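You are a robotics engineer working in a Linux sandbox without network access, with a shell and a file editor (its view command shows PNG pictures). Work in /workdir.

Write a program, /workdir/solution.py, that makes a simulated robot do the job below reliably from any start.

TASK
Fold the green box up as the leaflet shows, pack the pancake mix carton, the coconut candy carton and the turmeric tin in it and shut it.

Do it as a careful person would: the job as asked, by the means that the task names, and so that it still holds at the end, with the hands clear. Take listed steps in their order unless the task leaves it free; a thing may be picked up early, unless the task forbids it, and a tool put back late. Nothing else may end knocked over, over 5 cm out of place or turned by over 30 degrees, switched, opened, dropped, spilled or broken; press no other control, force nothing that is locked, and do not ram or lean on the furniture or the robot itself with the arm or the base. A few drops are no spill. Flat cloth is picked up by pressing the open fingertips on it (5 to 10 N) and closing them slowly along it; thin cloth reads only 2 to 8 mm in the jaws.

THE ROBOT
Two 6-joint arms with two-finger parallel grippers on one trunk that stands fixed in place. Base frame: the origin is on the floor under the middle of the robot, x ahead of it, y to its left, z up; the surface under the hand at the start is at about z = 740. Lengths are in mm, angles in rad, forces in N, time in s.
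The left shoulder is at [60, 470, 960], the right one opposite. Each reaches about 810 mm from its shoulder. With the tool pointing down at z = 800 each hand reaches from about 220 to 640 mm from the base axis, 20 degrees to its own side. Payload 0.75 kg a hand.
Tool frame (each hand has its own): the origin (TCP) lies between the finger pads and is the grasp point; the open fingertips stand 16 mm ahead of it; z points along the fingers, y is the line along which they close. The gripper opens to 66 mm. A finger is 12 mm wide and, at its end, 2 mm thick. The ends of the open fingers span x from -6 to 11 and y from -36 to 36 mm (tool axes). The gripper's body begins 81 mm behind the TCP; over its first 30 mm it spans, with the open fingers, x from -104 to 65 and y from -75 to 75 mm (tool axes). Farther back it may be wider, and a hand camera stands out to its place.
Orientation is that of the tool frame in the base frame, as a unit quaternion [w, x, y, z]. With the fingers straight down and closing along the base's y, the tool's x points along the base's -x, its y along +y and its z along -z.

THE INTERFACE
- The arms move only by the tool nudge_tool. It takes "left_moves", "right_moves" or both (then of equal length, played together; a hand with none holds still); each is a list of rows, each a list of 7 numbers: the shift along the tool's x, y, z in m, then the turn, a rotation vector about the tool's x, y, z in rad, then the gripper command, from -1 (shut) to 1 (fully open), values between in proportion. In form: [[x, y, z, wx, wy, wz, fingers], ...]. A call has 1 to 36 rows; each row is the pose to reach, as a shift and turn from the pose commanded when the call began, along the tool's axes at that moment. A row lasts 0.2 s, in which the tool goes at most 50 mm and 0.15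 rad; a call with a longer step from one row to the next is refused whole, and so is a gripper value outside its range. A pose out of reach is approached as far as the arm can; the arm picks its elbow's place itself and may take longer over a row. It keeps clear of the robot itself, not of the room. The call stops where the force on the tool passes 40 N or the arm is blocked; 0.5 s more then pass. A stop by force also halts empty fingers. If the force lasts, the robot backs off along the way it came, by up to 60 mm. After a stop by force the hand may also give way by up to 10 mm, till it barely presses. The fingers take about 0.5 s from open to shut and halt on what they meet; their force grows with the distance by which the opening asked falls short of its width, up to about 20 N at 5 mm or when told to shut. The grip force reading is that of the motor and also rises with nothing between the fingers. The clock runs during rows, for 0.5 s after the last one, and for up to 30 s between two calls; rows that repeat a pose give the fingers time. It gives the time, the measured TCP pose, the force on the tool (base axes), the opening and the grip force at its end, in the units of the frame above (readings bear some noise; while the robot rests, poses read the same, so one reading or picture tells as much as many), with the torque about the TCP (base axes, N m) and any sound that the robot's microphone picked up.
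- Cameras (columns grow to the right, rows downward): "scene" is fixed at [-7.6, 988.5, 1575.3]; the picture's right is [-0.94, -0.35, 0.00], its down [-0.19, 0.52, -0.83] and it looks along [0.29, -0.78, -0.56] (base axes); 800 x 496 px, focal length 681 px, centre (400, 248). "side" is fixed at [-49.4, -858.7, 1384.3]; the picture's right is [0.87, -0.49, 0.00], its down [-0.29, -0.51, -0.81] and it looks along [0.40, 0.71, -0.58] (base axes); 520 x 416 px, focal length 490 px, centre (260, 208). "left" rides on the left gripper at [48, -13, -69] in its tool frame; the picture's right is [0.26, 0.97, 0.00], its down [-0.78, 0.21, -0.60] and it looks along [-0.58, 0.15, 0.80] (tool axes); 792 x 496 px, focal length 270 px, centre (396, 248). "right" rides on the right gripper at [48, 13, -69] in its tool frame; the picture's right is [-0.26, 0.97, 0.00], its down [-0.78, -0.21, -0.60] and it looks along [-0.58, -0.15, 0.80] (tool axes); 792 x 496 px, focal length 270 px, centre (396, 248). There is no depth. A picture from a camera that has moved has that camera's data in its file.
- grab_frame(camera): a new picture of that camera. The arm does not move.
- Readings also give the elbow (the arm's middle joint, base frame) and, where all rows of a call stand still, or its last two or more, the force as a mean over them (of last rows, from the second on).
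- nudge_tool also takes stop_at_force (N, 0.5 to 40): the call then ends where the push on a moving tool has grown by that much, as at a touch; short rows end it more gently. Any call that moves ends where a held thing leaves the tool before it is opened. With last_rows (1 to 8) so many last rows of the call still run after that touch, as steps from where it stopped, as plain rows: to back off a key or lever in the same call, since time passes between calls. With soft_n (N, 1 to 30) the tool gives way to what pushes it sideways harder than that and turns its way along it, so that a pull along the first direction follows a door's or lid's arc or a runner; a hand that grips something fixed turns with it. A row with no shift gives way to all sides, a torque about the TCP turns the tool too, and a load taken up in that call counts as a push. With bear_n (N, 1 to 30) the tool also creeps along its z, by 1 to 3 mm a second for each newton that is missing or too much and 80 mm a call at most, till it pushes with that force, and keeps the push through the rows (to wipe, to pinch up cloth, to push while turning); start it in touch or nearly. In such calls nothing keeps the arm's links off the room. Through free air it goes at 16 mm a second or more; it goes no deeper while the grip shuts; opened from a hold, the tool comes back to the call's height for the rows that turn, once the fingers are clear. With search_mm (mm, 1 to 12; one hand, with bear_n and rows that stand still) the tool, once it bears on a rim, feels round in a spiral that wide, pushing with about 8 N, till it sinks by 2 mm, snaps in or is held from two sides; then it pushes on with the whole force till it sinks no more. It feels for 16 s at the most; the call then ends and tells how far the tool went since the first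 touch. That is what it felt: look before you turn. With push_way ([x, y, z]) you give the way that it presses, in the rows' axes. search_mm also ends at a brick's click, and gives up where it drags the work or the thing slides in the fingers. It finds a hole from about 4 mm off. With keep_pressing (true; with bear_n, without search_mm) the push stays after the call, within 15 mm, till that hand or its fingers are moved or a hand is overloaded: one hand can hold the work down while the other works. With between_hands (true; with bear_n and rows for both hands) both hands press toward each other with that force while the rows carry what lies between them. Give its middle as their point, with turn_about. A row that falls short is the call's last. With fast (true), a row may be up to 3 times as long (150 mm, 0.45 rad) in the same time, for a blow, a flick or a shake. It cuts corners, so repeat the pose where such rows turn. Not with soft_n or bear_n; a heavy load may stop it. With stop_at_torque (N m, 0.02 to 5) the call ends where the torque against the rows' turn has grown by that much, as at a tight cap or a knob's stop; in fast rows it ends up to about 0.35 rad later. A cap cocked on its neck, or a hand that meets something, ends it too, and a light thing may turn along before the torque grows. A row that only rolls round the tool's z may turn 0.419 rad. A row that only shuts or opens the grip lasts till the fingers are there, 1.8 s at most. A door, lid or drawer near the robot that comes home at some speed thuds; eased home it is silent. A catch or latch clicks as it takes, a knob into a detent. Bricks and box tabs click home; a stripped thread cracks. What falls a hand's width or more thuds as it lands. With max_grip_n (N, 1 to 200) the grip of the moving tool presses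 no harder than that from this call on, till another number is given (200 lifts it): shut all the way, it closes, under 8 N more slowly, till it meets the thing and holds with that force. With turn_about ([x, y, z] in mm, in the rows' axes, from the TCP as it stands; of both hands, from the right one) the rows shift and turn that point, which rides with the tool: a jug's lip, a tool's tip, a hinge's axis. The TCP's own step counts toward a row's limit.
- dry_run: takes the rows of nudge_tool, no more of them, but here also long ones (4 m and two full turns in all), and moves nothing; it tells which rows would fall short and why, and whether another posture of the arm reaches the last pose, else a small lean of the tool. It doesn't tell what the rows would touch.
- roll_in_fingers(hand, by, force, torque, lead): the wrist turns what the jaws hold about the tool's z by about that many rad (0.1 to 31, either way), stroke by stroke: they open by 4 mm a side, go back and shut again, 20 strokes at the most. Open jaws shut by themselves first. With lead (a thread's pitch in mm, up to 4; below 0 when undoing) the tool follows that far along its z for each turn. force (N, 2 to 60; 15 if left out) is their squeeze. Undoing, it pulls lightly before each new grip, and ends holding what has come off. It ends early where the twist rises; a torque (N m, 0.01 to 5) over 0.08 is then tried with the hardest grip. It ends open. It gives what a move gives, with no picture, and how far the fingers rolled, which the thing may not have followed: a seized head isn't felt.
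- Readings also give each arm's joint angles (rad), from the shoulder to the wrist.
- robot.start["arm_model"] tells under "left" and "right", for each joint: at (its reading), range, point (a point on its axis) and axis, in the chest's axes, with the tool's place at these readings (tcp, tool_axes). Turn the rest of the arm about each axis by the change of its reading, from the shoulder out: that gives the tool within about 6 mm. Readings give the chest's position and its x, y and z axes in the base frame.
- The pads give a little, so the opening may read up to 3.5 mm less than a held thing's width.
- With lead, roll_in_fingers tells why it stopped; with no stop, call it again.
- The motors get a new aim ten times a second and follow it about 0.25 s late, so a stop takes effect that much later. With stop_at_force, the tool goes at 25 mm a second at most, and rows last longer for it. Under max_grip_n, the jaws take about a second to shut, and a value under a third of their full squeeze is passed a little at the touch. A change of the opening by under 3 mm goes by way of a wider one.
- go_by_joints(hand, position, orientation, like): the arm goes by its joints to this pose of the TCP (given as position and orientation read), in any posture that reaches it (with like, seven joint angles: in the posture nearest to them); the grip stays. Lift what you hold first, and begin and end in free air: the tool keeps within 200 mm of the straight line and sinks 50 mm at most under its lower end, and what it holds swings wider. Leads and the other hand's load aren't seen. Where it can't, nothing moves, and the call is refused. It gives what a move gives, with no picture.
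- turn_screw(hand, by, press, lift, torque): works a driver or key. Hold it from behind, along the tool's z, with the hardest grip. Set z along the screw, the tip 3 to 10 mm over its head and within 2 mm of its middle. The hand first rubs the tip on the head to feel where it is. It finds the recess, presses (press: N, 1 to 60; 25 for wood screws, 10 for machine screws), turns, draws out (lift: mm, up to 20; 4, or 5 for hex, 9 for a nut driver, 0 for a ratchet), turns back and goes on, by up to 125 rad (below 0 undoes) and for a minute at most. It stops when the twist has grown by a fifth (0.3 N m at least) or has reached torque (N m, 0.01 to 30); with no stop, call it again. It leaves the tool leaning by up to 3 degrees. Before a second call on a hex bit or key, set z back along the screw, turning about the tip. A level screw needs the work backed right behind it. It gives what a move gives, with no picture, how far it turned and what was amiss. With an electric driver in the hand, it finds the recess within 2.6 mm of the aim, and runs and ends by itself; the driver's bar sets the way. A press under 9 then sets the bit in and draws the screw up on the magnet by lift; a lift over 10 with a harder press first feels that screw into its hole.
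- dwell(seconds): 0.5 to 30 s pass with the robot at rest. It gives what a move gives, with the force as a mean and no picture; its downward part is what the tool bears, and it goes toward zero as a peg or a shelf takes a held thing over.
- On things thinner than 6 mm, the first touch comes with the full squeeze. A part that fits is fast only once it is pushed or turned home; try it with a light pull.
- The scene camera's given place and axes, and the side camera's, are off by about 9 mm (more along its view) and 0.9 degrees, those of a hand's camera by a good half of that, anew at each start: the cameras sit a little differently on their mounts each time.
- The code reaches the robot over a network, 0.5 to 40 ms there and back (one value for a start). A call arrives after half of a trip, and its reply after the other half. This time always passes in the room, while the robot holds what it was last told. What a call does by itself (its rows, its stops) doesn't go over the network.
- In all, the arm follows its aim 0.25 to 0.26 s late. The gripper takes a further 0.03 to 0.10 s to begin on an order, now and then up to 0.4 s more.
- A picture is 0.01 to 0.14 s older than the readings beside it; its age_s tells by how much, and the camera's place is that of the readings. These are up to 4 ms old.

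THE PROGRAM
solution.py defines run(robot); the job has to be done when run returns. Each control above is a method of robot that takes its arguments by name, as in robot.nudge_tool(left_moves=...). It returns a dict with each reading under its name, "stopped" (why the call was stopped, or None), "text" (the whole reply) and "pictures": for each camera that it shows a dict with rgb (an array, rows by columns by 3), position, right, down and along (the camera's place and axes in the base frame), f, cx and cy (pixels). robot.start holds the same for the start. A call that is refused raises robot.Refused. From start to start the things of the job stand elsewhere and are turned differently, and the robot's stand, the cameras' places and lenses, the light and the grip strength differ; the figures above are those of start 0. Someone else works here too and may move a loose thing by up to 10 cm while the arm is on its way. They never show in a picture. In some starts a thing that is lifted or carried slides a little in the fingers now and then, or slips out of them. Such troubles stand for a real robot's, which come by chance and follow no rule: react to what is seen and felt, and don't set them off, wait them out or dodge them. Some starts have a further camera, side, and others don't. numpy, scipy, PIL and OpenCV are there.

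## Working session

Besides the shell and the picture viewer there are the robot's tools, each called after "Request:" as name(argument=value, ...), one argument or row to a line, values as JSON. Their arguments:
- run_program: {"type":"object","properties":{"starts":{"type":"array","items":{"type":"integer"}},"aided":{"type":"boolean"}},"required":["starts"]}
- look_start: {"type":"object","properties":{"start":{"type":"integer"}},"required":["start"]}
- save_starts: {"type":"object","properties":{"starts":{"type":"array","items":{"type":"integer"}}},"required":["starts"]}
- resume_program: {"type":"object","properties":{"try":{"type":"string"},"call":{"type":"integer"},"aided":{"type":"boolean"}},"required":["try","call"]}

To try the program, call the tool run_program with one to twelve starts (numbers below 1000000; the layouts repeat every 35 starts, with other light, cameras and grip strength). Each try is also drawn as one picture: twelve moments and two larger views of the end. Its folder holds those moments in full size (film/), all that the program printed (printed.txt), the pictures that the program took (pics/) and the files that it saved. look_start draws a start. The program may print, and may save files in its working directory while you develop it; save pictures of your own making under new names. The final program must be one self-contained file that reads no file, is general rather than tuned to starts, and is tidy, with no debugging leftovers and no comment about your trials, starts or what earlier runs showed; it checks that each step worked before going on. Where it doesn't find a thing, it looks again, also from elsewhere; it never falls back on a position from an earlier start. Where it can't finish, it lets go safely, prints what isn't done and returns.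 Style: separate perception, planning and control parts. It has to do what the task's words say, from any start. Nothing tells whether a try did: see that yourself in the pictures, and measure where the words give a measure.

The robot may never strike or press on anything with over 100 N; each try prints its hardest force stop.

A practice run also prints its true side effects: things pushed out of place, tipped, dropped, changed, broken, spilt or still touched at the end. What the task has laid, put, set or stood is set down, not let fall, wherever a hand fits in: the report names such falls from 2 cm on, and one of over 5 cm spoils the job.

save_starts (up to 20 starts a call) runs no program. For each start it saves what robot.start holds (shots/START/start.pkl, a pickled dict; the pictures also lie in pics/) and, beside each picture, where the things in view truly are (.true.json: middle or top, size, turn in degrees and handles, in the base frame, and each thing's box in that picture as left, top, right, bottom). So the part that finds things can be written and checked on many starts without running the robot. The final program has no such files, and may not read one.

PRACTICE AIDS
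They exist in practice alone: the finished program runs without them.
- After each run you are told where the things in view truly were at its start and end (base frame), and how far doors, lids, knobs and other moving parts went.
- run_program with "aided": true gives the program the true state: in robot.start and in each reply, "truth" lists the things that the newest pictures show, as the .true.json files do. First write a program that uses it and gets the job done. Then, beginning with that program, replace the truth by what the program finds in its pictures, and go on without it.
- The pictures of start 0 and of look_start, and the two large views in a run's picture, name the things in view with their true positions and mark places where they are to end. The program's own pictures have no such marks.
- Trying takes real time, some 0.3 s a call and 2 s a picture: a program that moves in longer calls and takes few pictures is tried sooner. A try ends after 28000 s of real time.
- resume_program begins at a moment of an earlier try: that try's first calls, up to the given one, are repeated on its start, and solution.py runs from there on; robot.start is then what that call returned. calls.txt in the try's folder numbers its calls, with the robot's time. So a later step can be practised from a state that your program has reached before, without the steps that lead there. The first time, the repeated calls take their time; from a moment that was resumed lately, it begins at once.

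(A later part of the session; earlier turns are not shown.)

View /workdir/tmp/a.png

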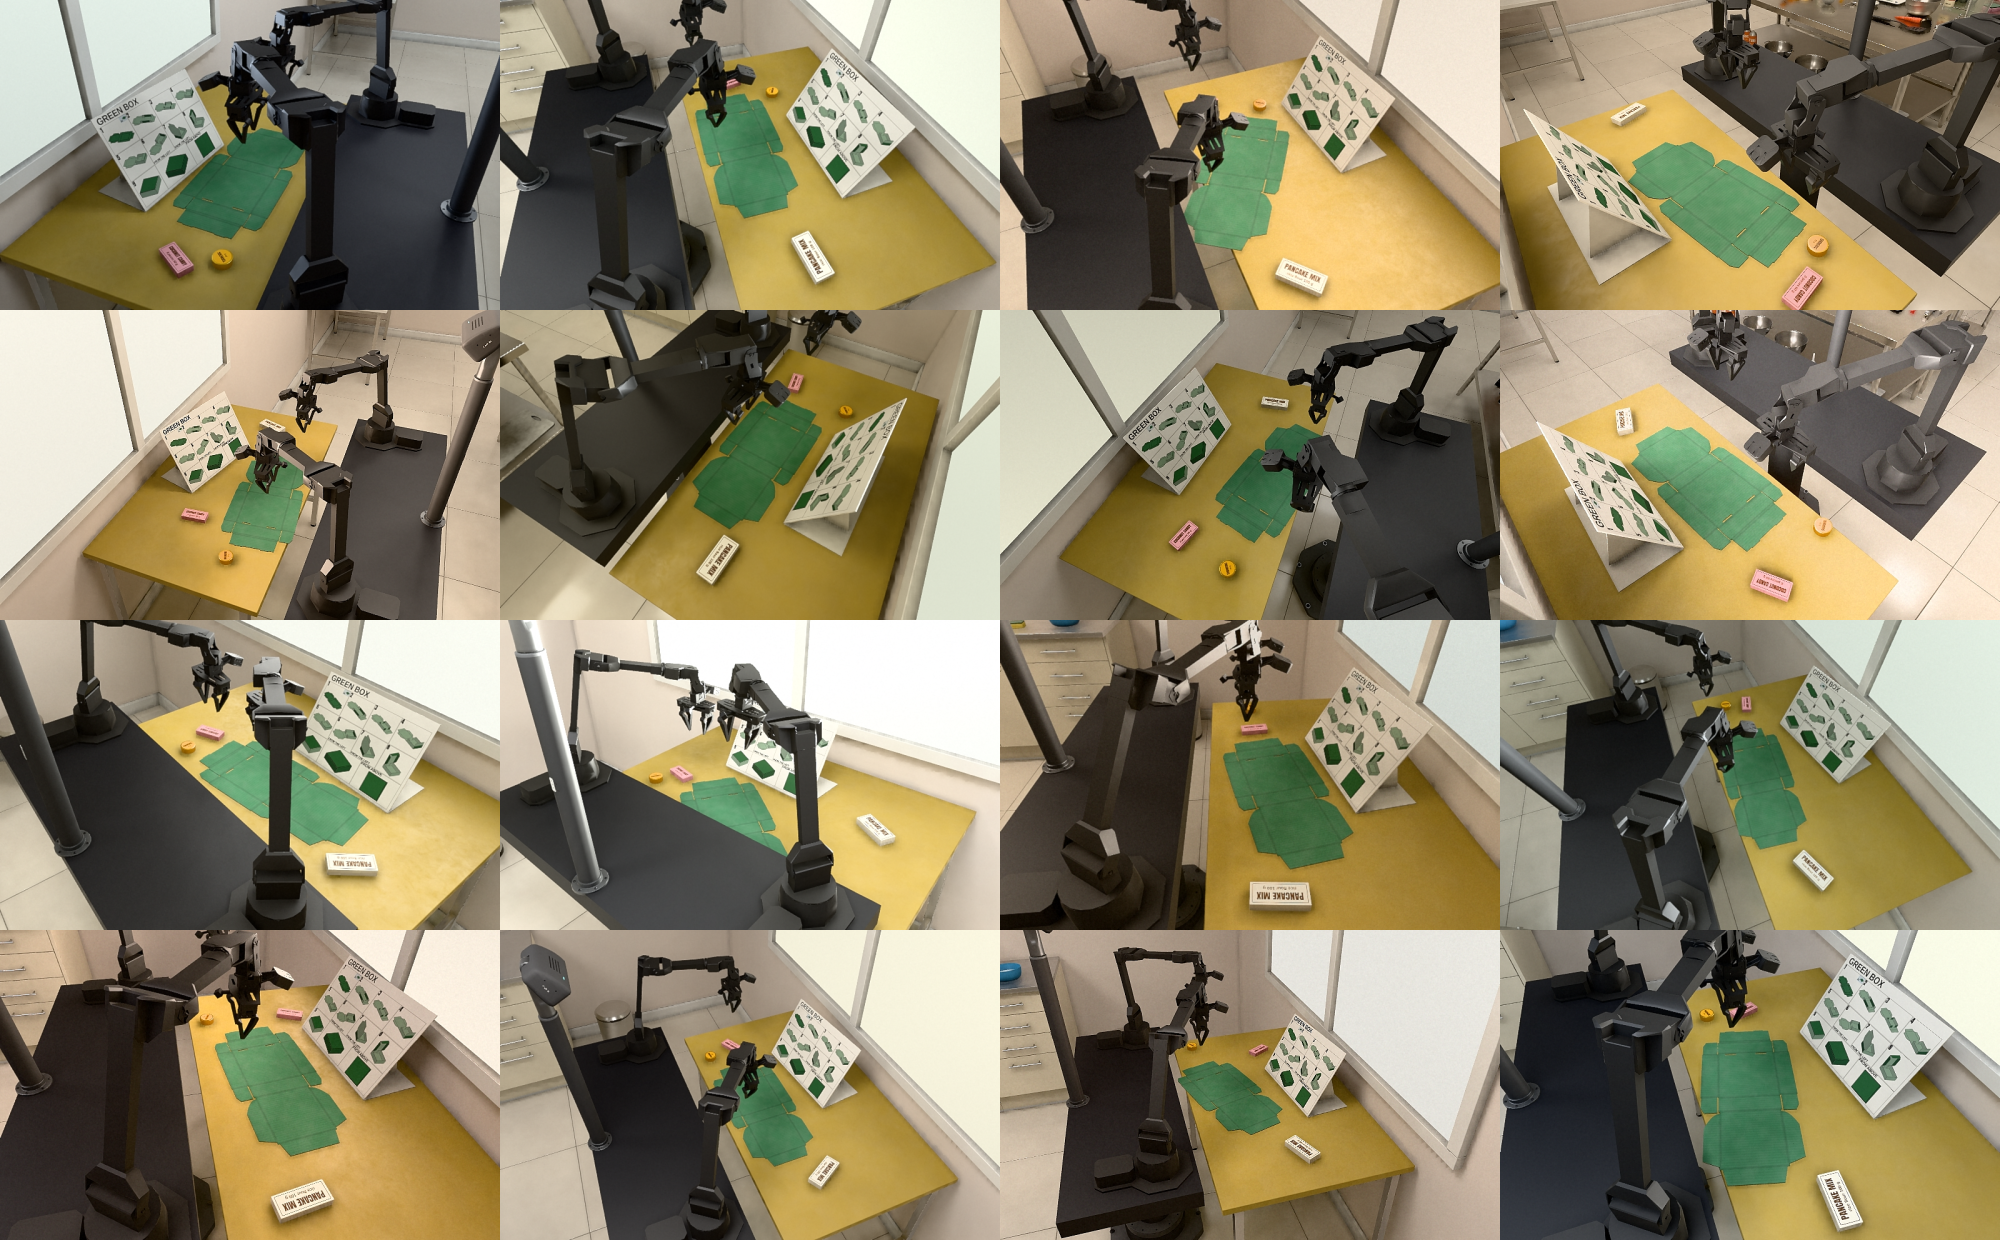

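View /workdir/tmp/b.png

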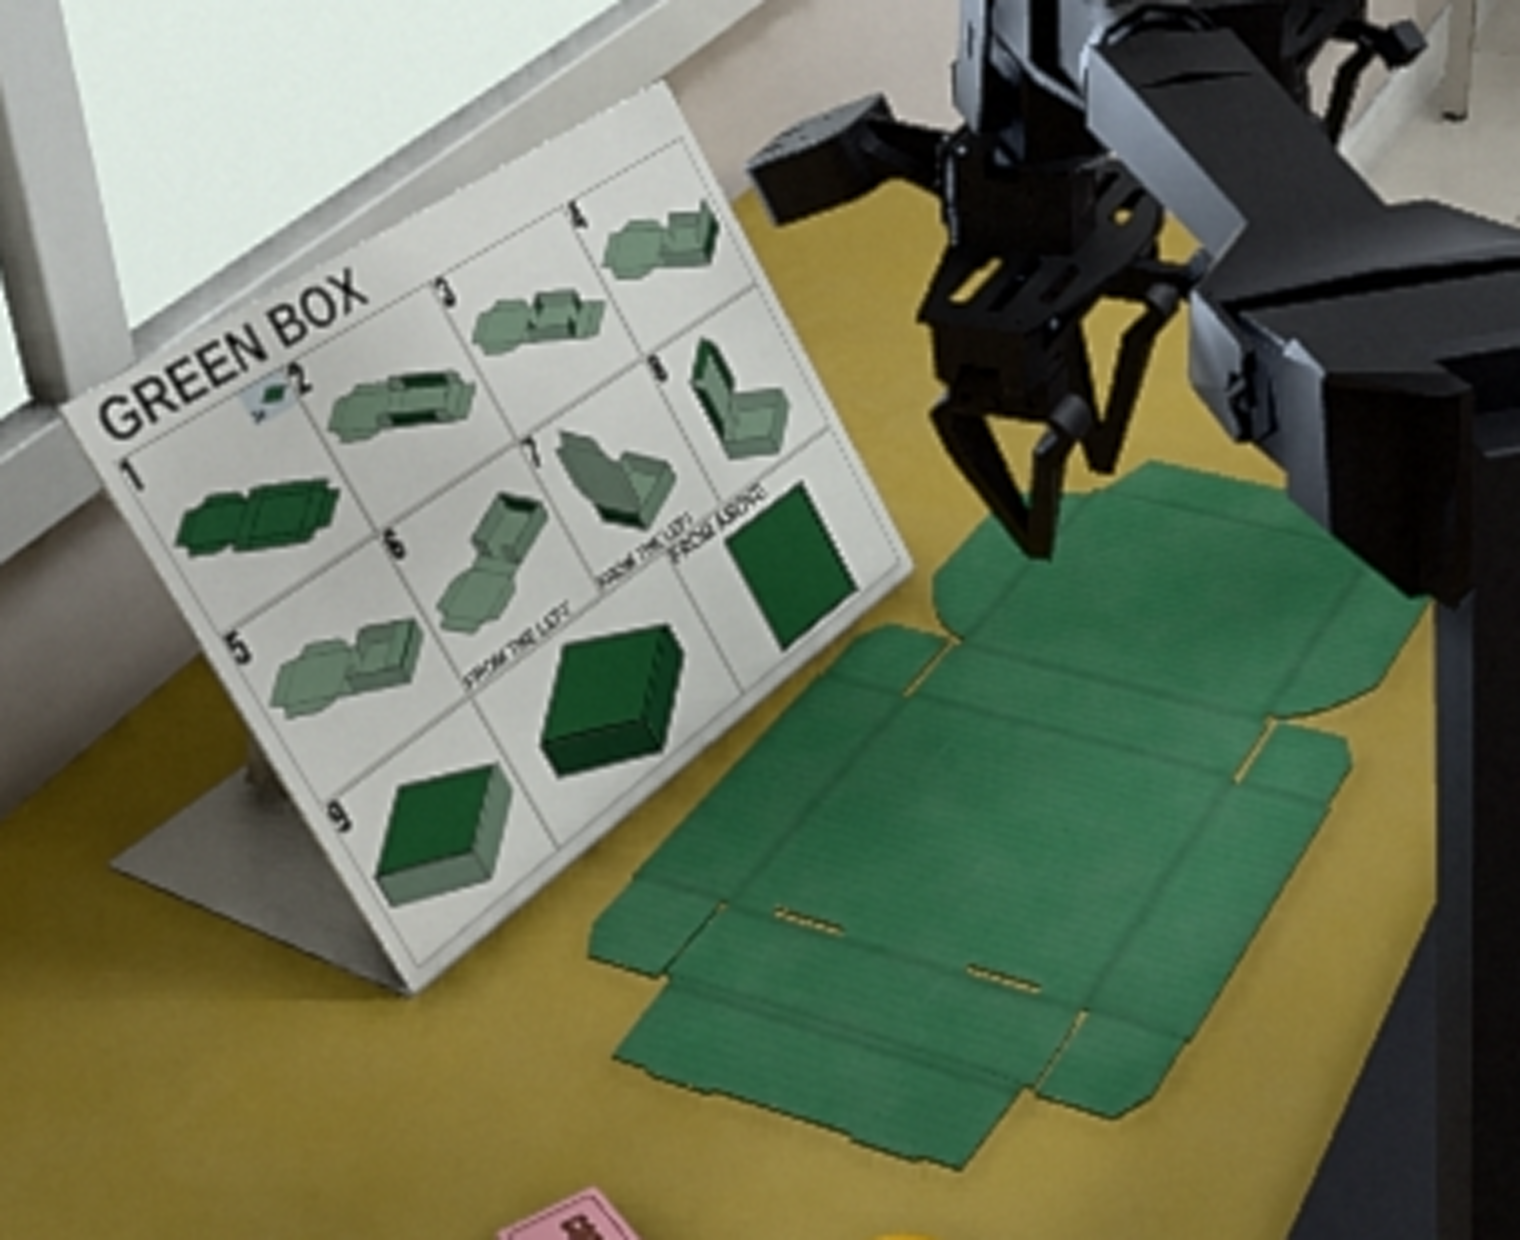

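```bash
cd /workdir; cat > tools/geom.py <<'E'
import json,glob,pickle,numpy as np,collections
acc=collections.defaultdict(list)
for s in range(35):
    T={}
    for f in glob.glob(f'shots/{s}/pics/*.true.json'):
        for t in json.load(open(f))['things']: T[t['name']]=t
    b=T['green box']; c=np.array(b['centre'])
    l=np.array(T['green box lid flap']['centre']); w=np.array(T.get('green box inner wall',b)['centre'])
    ey=(l-w); ey[2]=0; ey/=np.linalg.norm(ey)
    ex=np.array([ey[1],-ey[0],0]); R=np.array([ex,ey,[0,0,1]])
    for n,t in T.items():
        if n.startswith('green box'):
            for k in ['centre','pivot','top']:
                if k in t: acc[n,k].append(R@(np.array(t[k])-c))
            if 'handles' in t: acc[n,'handle'].append(R@(np.array(t['handles'][0])-c))
            if 'axis' in t: acc[n,'axis'].append(R@np.array(t['axis']))
for k in sorted(acc): print(k,len(acc[k]),np.round(np.mean(acc[k],0),1))
E
python3 tools/geom.py; python3 -c "
import cv2,numpy as np
im=cv2.imread('shots/0/pics/000_right.png')
cv2.imwrite('tmp/b.png',cv2.resize(im,None,fx=2,fy=2,interpolation=cv2.INTER_CUBIC))
"; python3 -c "import mujoco" ; pip list 2>/dev/null; which gcc g++ cc
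```

```text
Traceback (most recent call last):
  File "/workdir/tools/geom.py", line 8, in <module>
    l=np.array(T['green box lid flap']['centre']); w=np.array(T.get('green box inner wall',b)['centre'])
               ~^^^^^^^^^^^^^^^^^^^^^^
KeyError: 'green box lid flap'
which: no gcc in (/usr/local/sbin:/usr/local/bin:/usr/sbin:/usr/bin:/sbin:/bin)
which: no g++ in (/usr/local/sbin:/usr/local/bin:/usr/sbin:/usr/bin:/sbin:/bin)
which: no cc in (/usr/local/sbin:/usr/local/bin:/usr/sbin:/usr/bin:/sbin:/bin)
```

Request:
look_start(
  start=9,
)

```text
t: 0.0
left_position: [404.5, 220.3, 976.5]
left_orientation: [-0.005, 0.001, 1.0, 0.004]
left_wrist_force: [-0.1, -0.5, -0.4]
left_moment: [0.02, -0.01, 0.02]
left_grip_width: 66.0
left_gripper_force: 0.1
left_joint angles: [0.628, 0.257, 0.0, 1.511, 0.0, 1.388, 0.627]
left_elbow: [167.9, 391.2, 1234.9]
right_position: [275.6, -92.0, 1071.5]
right_orientation: [-0.002, 0.0, 1.0, -0.006]
right_wrist_force: [0.0, 0.5, 0.0]
right_moment: [0.04, 0.0, 0.01]
right_grip_width: 66.0
right_gripper_force: 0.0
right_joint angles: [1.054, 0.281, 0.0, 1.159, -0.002, 1.716, 1.052]
right_elbow: [129.0, -347.9, 1232.0]
chest position: [-0.0, 0.0, 960.1]
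chest axes: [[1.0, 0.0, 0.0], [0.0, 1.0, 0.0], [0.0, 0.0, 1.0]]
pictures: runs/003_start9/pics/000_scene.png, runs/003_start9/pics/000_right.png, runs/003_start9/pics/000_left.png, runs/003_start9/pics/000_side.png
```

View /workdir/runs/003_start9/pics/000_side.png

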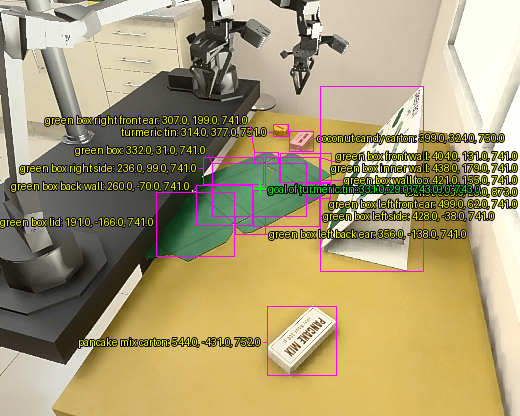

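```bash
cd /workdir; cat > solution.py <<'E'
import os, sys, time
import numpy as np
from scipy.spatial.transform import Rotation as Rot

def quat(q): return Rot.from_quat([q[1],q[2],q[3],q[0]]).as_matrix()
def frame(z, x):
    z=np.array(z,float); z/=np.linalg.norm(z); x=np.array(x,float); x-=z*(x@z); x/=np.linalg.norm(x)
    return np.array([x,np.cross(z,x),z]).T
def run(robot):
    print(os.getcwd(), os.path.exists('/workdir/tools/geom.py'), sys.version, os.listdir('.'))
    print([m for m in dir(robot) if not m.startswith('_')])
    s=robot.start
    cmd={h:(np.array(s[h+'_position']),quat(s[h+'_orientation'])) for h in ('left','right')}
    def go(h,p,R,g=1,**kw):
        p0,R0=cmd[h]; d=R0.T@(np.array(p)-p0); w=Rot.from_matrix(R0.T@R).as_rotvec()
        n=int(max(np.linalg.norm(d)/30,np.linalg.norm(w)/.12))+1
        rows=[[*(d*(i+1)/n/1000),*(w*(i+1)/n),g] for i in range(n)]
        r=robot.nudge_tool(**{h+'_moves':[list(map(float,x)) for x in rows]},**kw)
        cmd[h]=(np.array(p,float),R)
        print('cmd',h,p,np.round(Rot.from_matrix(R).as_quat(),3)); print(r['text']); print(list(r['pictures']))
        return r
    go('right',[330,-300,950],frame([0,0,-1],[-1,0,0]))
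    go('left',[480,120,960],frame([0.3,0,-1],[-1,0,0]))
    robot.grab_frame(camera='left')
    go('left',[520,110,950],frame([0.3,0,-1],[-1,0,0]),g=-1)
    robot.grab_frame(camera='left')
    go('left',[420,100,900],frame([1,0,-.8],[0,0,1]),g=-1) if False else None
    go('left',[380,0,900],frame([-.5,0,-1],[-1,0,0]),g=-1)
    robot.grab_frame(camera='left')
    robot.grab_frame(camera='right')
    robot.grab_frame(camera='scene')
    print(robot.dry_run(left_moves=[[0,0,-.5,0,0,0,1]])['text'])
E
```

```text
(no output)
```

Request:
run_program(
  starts=[0],
  aided=true,
)

```text
start 0: the program ran to its end; ended at 6 s after 10 calls; force stops 0; side effects: none; picture: runs/004_start0/film.png
truly, at the start (base frame, mm): green box middle [416.0, 10.0, 741.0], turned 178.0 degrees; pancake mix carton middle [409.0, -531.0, 752.0], turned 136.0 degrees; green box inside top [416.0, 8.0, 743.0], turned 178.0 degrees; coconut candy carton middle [437.0, 346.0, 750.0], turned 148.0 degrees; turmeric tin middle [328.0, 304.0, 751.0], turned -40.0 degrees; green box right back ear middle [293.0, -108.0, 741.0], turned to 0.0 degrees (shut 90.0, open 0.0); green box right lid wing middle [298.0, -230.0, 741.0], turned to 0.0 degrees (shut 90.0, open 0.0); green box right front ear middle [304.0, 137.0, 741.0], turned to -0.0 degrees (shut 90.0, open 0.0); green box back wall middle [411.0, -113.0, 741.0], turned to -0.0 degrees (shut 90.0, open 0.0); green box lid middle [406.0, -231.0, 741.0], turned to 0.0 degrees (shut 90.0, open 0.0); green box wall top middle [423.0, 163.0, 741.0], turned to -0.0 degrees (shut 90.0, open 0.0); green box front wall middle [422.0, 133.0, 741.0], turned to -0.0 degrees (shut 90.0, open 0.0); green box inner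 wall middle [424.0, 192.0, 741.0], turned to -0.0 degrees (shut 90.0, open 0.0); green box right side middle [298.0, 15.0, 741.0], turned to 0.0 degrees (shut 90.0, open 0.0); green box left back ear middle [529.0, -118.0, 741.0], turned to 0.0 degrees (shut 90.0, open 0.0); green box lid flap middle [401.0, -345.0, 741.0], turned to 0.0 degrees (shut 90.0, open 0.0)
truly, at the end (base frame, mm): green box middle [416.0, 10.0, 741.0], turned 178.0 degrees; pancake mix carton middle [409.0, -531.0, 752.0], turned 136.0 degrees; green box inside top [416.0, 8.0, 743.0], turned 178.0 degrees; coconut candy carton middle [437.0, 346.0, 750.0], turned 148.0 degrees; turmeric tin middle [328.0, 304.0, 751.0], turned -40.0 degrees; green box front wall middle [422.0, 133.0, 741.0], turned to -0.0 degrees (shut 90.0, open 0.0); green box left side middle [534.0, 5.0, 741.0], turned to 0.0 degrees (shut 90.0, open 0.0); green box wall top middle [423.0, 163.0, 741.0], turned to -0.0 degrees (shut 90.0, open 0.0); green box lid flap middle [401.0, -345.0, 741.0], turned to 0.0 degrees (shut 90.0, open 0.0); green box right lid wing middle [298.0, -230.0, 741.0], turned to 0.0 degrees (shut 90.0, open 0.0); green box left front ear middle [540.0, 127.0, 741.0], turned to -0.0 degrees (shut 90.0, open 0.0); green box lid middle [406.0, -231.0, 741.0], turned to 0.0 degrees (shut 90.0, open 0.0); green box inner wall middle [424.0, 192.0, 741.0], turned to -0.0 degrees (shut 90.0, open 0.0); green box right side middle [298.0, 15.0, 741.0], turned to 0.0 degrees (shut 90.0, open 0.0); green box right front ear middle [304.0, 137.0, 741.0], turned to -0.0 degrees (shut 90.0, open 0.0); green box back wall middle [411.0, -113.0, 741.0], turned to -0.0 degrees (shut 90.0, open 0.0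)
truly, parts that move: green box right back ear turns from 90 (shut) to 0 (open) degrees: 0 at the start, 0 to 0 on the way, 0 at the end; green box right lid wing turns from 90 (shut) to 0 (open) degrees: 0 at the start, 0 to 0 on the way, 0 at the end; green box right front ear turns from 90 (shut) to 0 (open) degrees: -0 at the start, -0 to -0 on the way, -0 at the end; green box back wall turns from 90 (shut) to 0 (open) degrees: -0 at the start, -0 to -0 on the way, -0 at the end; green box lid turns from 90 (shut) to 0 (open) degrees: 0 at the start, 0 to 0 on the way, 0 at the end; green box wall top turns from 90 (shut) to 0 (open) degrees: -0 at the start, -0 to -0 on the way, -0 at the end; green box front wall turns from 90 (shut) to 0 (open) degrees: -0 at the start, -0 to -0 on the way, -0 at the end; green box inner wall turns from 90 (shut) to 0 (open) degrees: -0 at the start, -0 to -0 on the way, -0 at the end
angles: [0.773, 0.532, 0.0, 1.155, -0.208, 1.26, 0.817]
left_elbow: [205.9, 327.9, 1187.9]
right_position: [330.1, -299.0, 946.5]
right_orientation: [-0.01, 0.001, 1.0, -0.002]
right_wrist_force: [1.9, 2.2, -0.1]
right_moment: [-0.06, 0.07, -0.01]
right_grip_width: 66.0
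right_gripper_force: 0.0
right_joint angles: [0.56, -0.042, 0.0, 2.011, 0.009, 1.192, 0.557]
right_elbow: [100.1, -445.1, 1261.9]
left joints allow a turn about the tool's z of: [3.84, -2.094]
chest position: [-0.2, -0.1, 959.7]
chest axes: [[1.0, 0.0, 0.0], [0.0, 1.0, 0.0], [0.0, 0.0, 1.0]]
[]
cmd left [520, 110, 950] [0.    0.989 0.    0.145]
t: 4.6
left_position: [517.3, 109.6, 951.8]
left_orientation: [0.144, 0.0, 0.99, 0.0]
left_wrist_force: [-5.0, 4.2, -1.5]
left_moment: [-0.05, -0.04, 0.02]
left_grip_width: 0.0
left_gripper_force: 16.0
left_joint angles: [0.733, 0.7, 0.0, 0.895, -0.195, 1.335, 0.757]
left_elbow: [238.1, 309.9, 1150.9]
right_position: [330.1, -299.2, 946.5]
right_orientation: [-0.01, 0.001, 1.0, -0.002]
right_wrist_force: [2.1, 2.0, -0.1]
right_moment: [-0.07, 0.07, 0.01]
right_grip_width: 66.0
right_gripper_force: 0.0
right_joint angles: [0.56, -0.044, 0.0, 2.011, 0.009, 1.192, 0.557]
right_elbow: [100.1, -445.1, 1261.9]
left joints allow a turn about the tool's z of: [3.665, -2.269]
chest position: [-0.2, -0.1, 959.7]
chest axes: [[1.0, 0.0, 0.0], [0.0, 1.0, 0.0], [0.0, 0.0, 1.0]]
[]
cmd left [380, 0, 900] [ 0.     0.973  0.    -0.23 ]
t: 5.9
left_position: [444.1, 52.0, 925.0]
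left_orientation: [-0.057, 0.0, 0.998, 0.0]
left_wrist_force: [-2.2, 1.9, -0.5]
left_moment: [-0.06, -0.04, 0.03]
left_grip_width: 0.0
left_gripper_force: 14.9
left_joint angles: [0.799, 1.073, 0.0, 0.253, 0.087, 1.894, 0.824]
left_elbow: [264.1, 260.9, 1051.1]
left hand out of reach, approached as far as the arm can: row 4 (row 4: the arm is stretched; short by 6.0 mm and 0.017 rad)
right_position: [330.0, -299.3, 946.5]
right_orientation: [-0.01, 0.001, 1.0, -0.002]
right_wrist_force: [2.5, 1.7, 0.4]
right_moment: [-0.07, -0.01, -0.02]
right_grip_width: 66.0
right_gripper_force: 0.0
right_joint angles: [0.56, -0.044, 0.0, 2.011, 0.009, 1.192, 0.557]
right_elbow: [99.1, -444.8, 1262.0]
left joints allow a turn about the tool's z of: [3.84, -2.094]
chest position: [-0.2, -0.1, 959.7]
chest axes: [[1.0, 0.0, 0.0], [0.0, 1.0, 0.0], [0.0, 0.0, 1.0]]
[]
left hand would fall short: row 1 (row 1: the arm is stretched; short by 497.0 mm and 0.0 rad; no clear posture reaches the last pose from here)
```

```bash
cd /workdir; ls -R runs/004_start0; head -c 1500 runs/004_start0/printed.txt; cat runs/004_start0/calls.txt | cut -c1-200
```

```text
runs/004_start0:
calls.txt
film
film.png
pics
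printed.txt
solution.py

runs/004_start0/film:
00_0s.png
01_0s.png
02_6s.png
03_6s.png
04_6s.png
05_6s.png
06_6s.png
07_6s.png
08_6s.png
09_6s.png
10_6s.png
11_6s.png

runs/004_start0/pics:
000_left.json
000_left.png
000_right.json
000_right.png
000_scene.json
000_scene.png
000_side.json
000_side.png
003_left.json
003_left.png
005_left.json
005_left.png
008_left.json
008_left.png
009_right.json
009_right.png
010_scene.json
010_scene.png
/workdir/runs/004_start0 True 3.13.15 (main, Aug  5 2026, 12:25:43) [GCC 15.3.0] ['.link', 'solution.py', 'printed.txt', 'pics']
['Refused', 'start']
cmd right [330, -300, 950] [0. 1. 0. 0.]
t: 1.8
left_position: [320.2, 152.7, 1046.6]
left_orientation: [-0.003, 0.0, 1.0, 0.004]
left_wrist_force: [-0.5, 0.9, 0.4]
left_moment: [0.03, 0.04, -0.01]
left_grip_width: 66.0
left_gripper_force: 0.1
left_joint angles: [0.885, 0.18, 0.0, 1.384, 0.0, 1.588, 0.885]
left_elbow: [130.9, 383.1, 1244.0]
right_position: [330.1, -297.8, 947.1]
right_orientation: [-0.01, 0.0, 1.0, -0.002]
right_wrist_force: [3.9, 2.5, 0.1]
right_moment: [-0.04, 0.01, 0.01]
right_grip_width: 66.0
right_gripper_force: 0.1
right_joint angles: [0.564, -0.042, 0.0, 2.007, 0.009, 1.196, 0.559]
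right_elbow: [100.1, -445.1, 1261.9]
right joints allow a turn about the tool's z of: [2.443, -3.491]
chest position: [-0.2, -0.1, 959.7]
chest axes: [[1.0, 0.0, 0.0], [0.0, 1.0, 0.0], [0.0, 0.0, 1.0]]
[]
cmd left [480, 120, 960] [0.    0.989 0.    0.145]
t: 3.7
left_position: [474.6, 120.8, 961.1]
left_orientation: [0.14, 0.0, 0.99, 0.003]
left_wrist_force: [-4.1, 2.8, -0.6]
left_moment: [0.04, 0.12, 0.03]
left_grip_width: 66.0
left_gripper_force: 0.1
left_joint angles: [0.773, 0.532, 0.0, 1.155, -0.208, 1.26, 0.817]
left_elbow: [205.9, 327.9, 1187.9]
right_position: [330.1, -299.0, 946.5]
right_orientation: [-0.01, 0.001, 1.0, -0.002]
right_wrist_force: [1.9, 2.2, -0.1]
right_moment: [-0.06, 0.07, -0.01]
right_grip_width: 66.1 1.8 s nudge_tool
2 3.7 s nudge_tool
3 3.7 s grab_frame
4 4.6 s nudge_tool
5 4.6 s grab_frame
6 5.9 s nudge_tool
7 5.9 s grab_frame
8 6.0 s grab_frame
9 6.0 s grab_frame
10 6.0 s dry_run
```

View /workdir/runs/004_start0/pics/005_left.png

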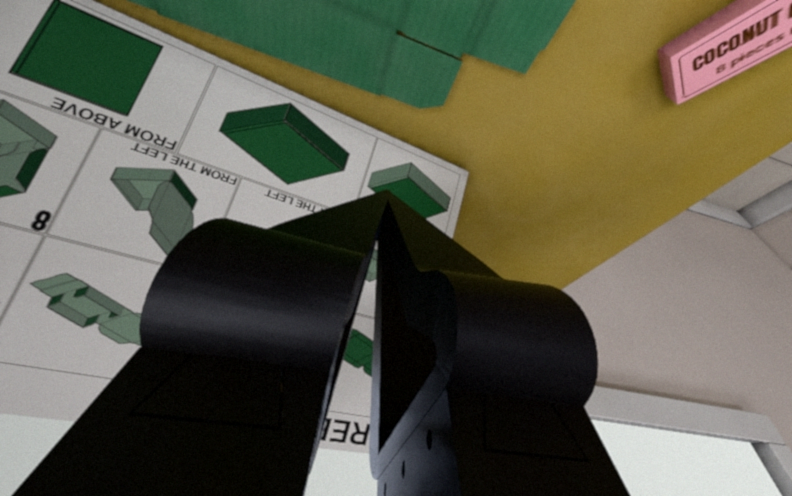

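View /workdir/runs/004_start0/film/11_6s.png

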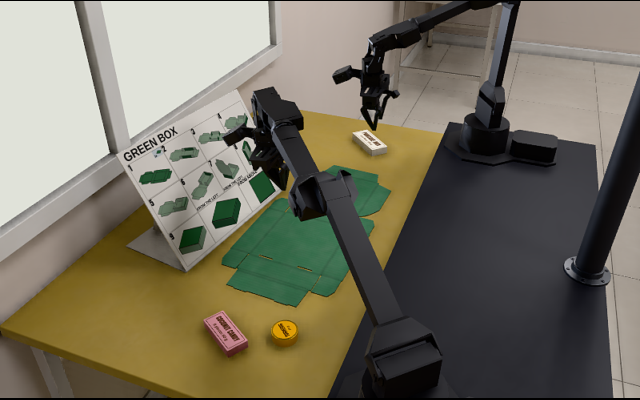

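```bash
cd /workdir; python3 -c "
import cv2,numpy as np,glob
out=[]
for s,c in [(8,'scene'),(15,'scene'),(12,'scene')]:
    im=cv2.imread(f'shots/{s}/pics/000_{c}.png')
a=cv2.imread('runs/004_start0/pics/003_left.png')[::-1,::-1]
b=cv2.imread('shots/0/pics/000_right.png')[::-1,::-1]
c=cv2.imread('shots/15/pics/000_scene.png')[0:310,470:800]
cv2.imwrite('tmp/a.png',cv2.resize(c,None,fx=4,fy=4,interpolation=cv2.INTER_LANCZOS4))
cv2.imwrite('tmp/b.png',np.vstack([cv2.resize(a[:, 250:],None,fx=2,fy=2,interpolation=cv2.INTER_LANCZOS4),cv2.resize(b[:260,:542],None,fx=2,fy=2,interpolation=cv2.INTER_LANCZOS4)]))
"
```

```text
(no output)
```

View /workdir/tmp/a.png

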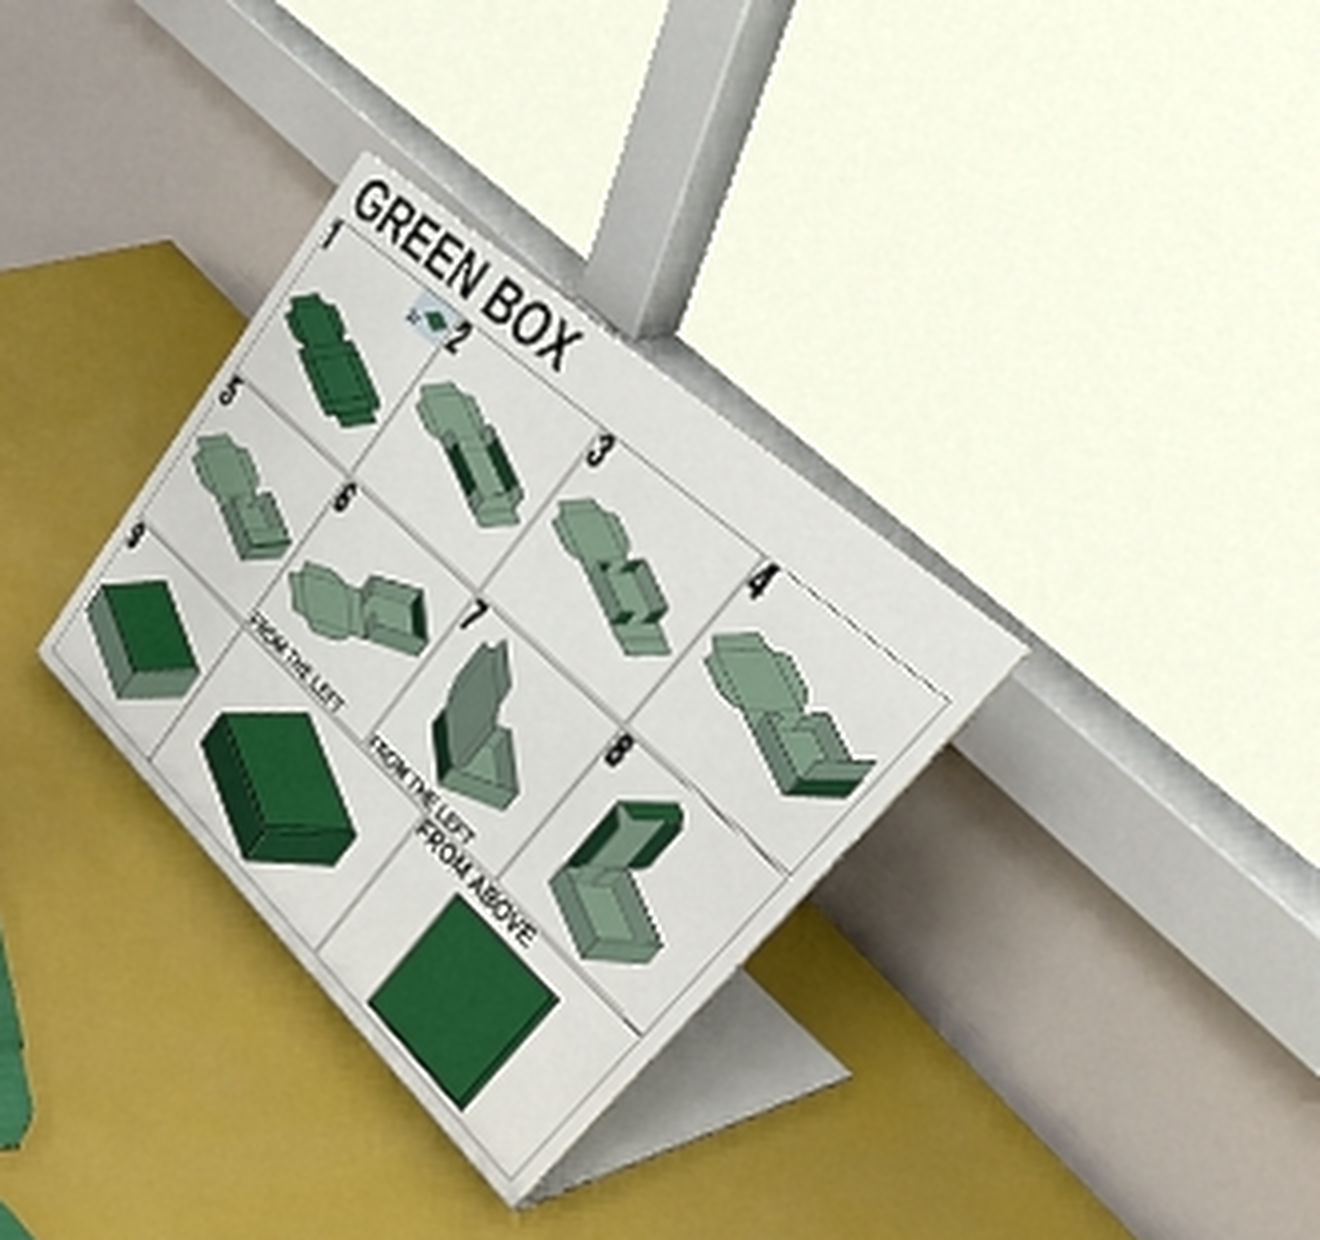

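View /workdir/tmp/b.png

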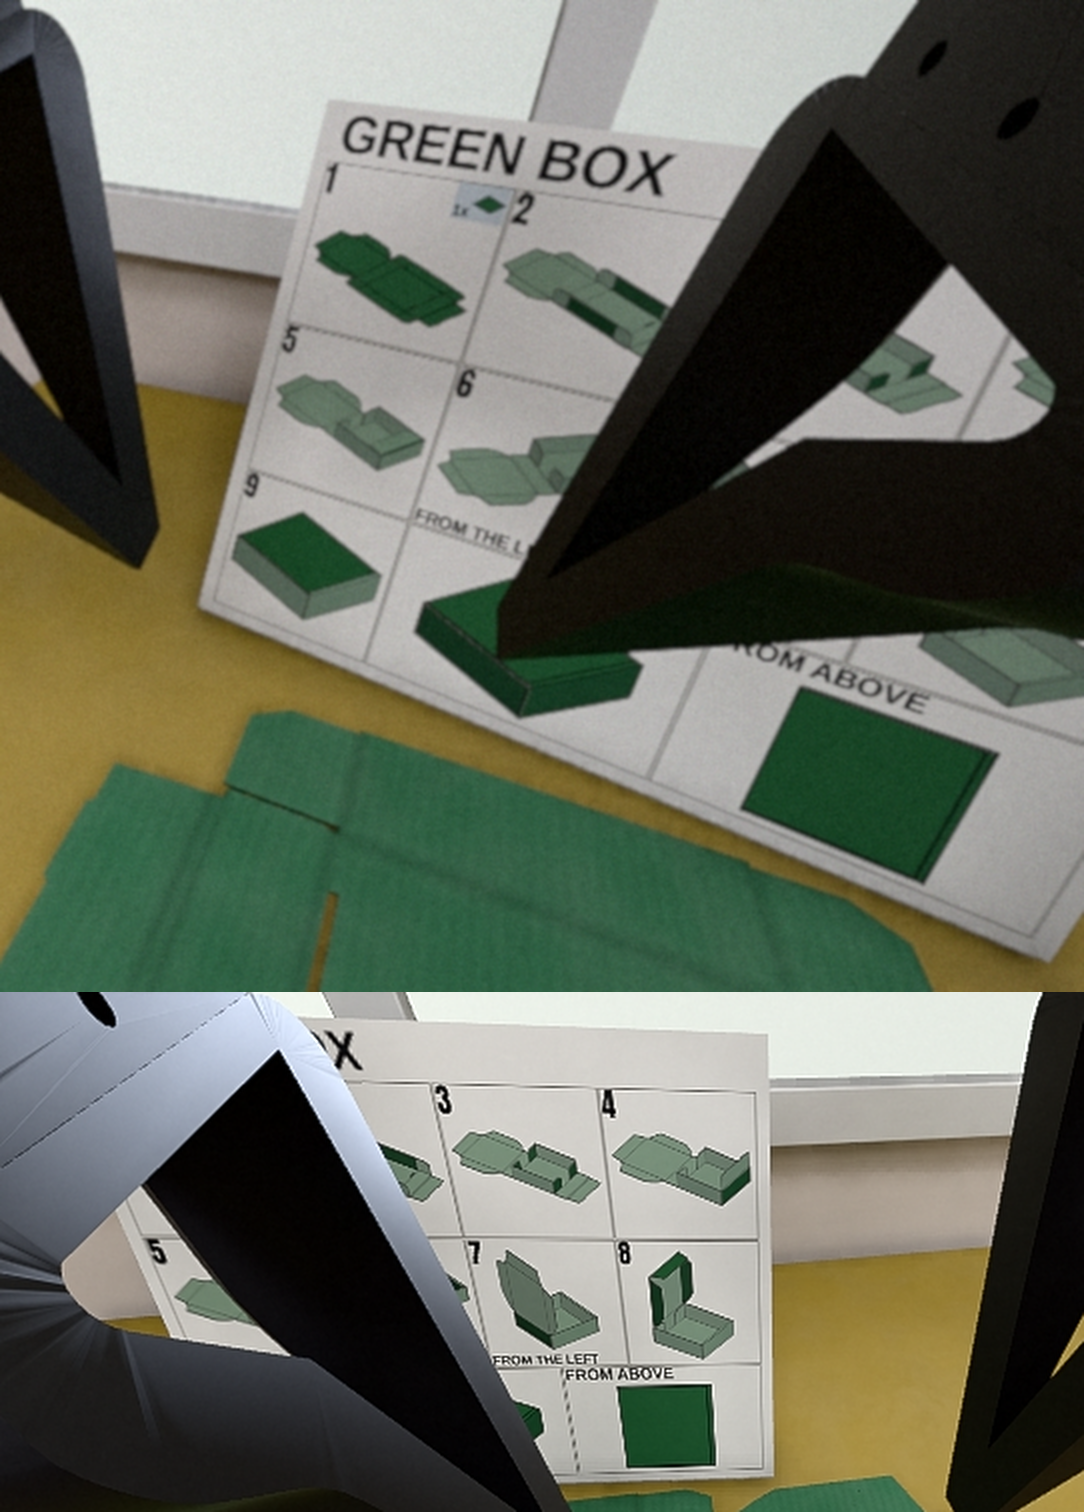

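```bash
cd /workdir; cat > tools/common.py <<'E'
import json,glob,pickle,numpy as np,cv2
def loadpic(path):
    p=json.load(open(path+'.json'))
    for k in ('position','right','down','along'): p[k]=np.array(p[k],float)
    p['rgb']=cv2.imread(path+'.png')[:,:,::-1].copy()
    return p
def truth(s):
    T={}
    for f in glob.glob(f'/workdir/shots/{s}/pics/*.true.json'):
        for t in json.load(open(f))['things']: T[t['name']]=t
    return T
def start(s): return pickle.load(open(f'/workdir/shots/{s}/start.pkl','rb'))
def proj(p,P):
    d=np.asarray(P,float)-p['position']; z=d@p['along']
    return np.stack([p['cx']+p['f']*(d@p['right'])/z,p['cy']+p['f']*(d@p['down'])/z],-1)
E
cat > tools/rect.py <<'E'
import sys; sys.path.insert(0,'/workdir/tools')
from common import *
S=2.0
xs=np.arange(-170,170,1/S); ys=np.arange(-230,400,1/S)
X,Y=np.meshgrid(xs,ys,indexing='ij')
out=[]
for s,c in [(0,'runs/004_start0/pics/009_right'),(3,'shots/3/pics/000_scene')]:
    T=truth(s); b=T['green box']; a=np.radians(b['yaw']); ex=np.array([np.cos(a),np.sin(a),0]); ey=np.array([-np.sin(a),np.cos(a),0])
    P=np.array([*b['centre'][:2],743])+X[...,None]*ex+Y[...,None]*ey
    p=loadpic(c); uv=proj(p,P).astype(np.float32)
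    out.append(cv2.remap(p['rgb'],uv[...,0],uv[...,1],cv2.INTER_CUBIC)[:,:,::-1])
cv2.imwrite('tmp/a.png',np.vstack(out))
E
python3 tools/rect.py
```

```text
(no output)
```

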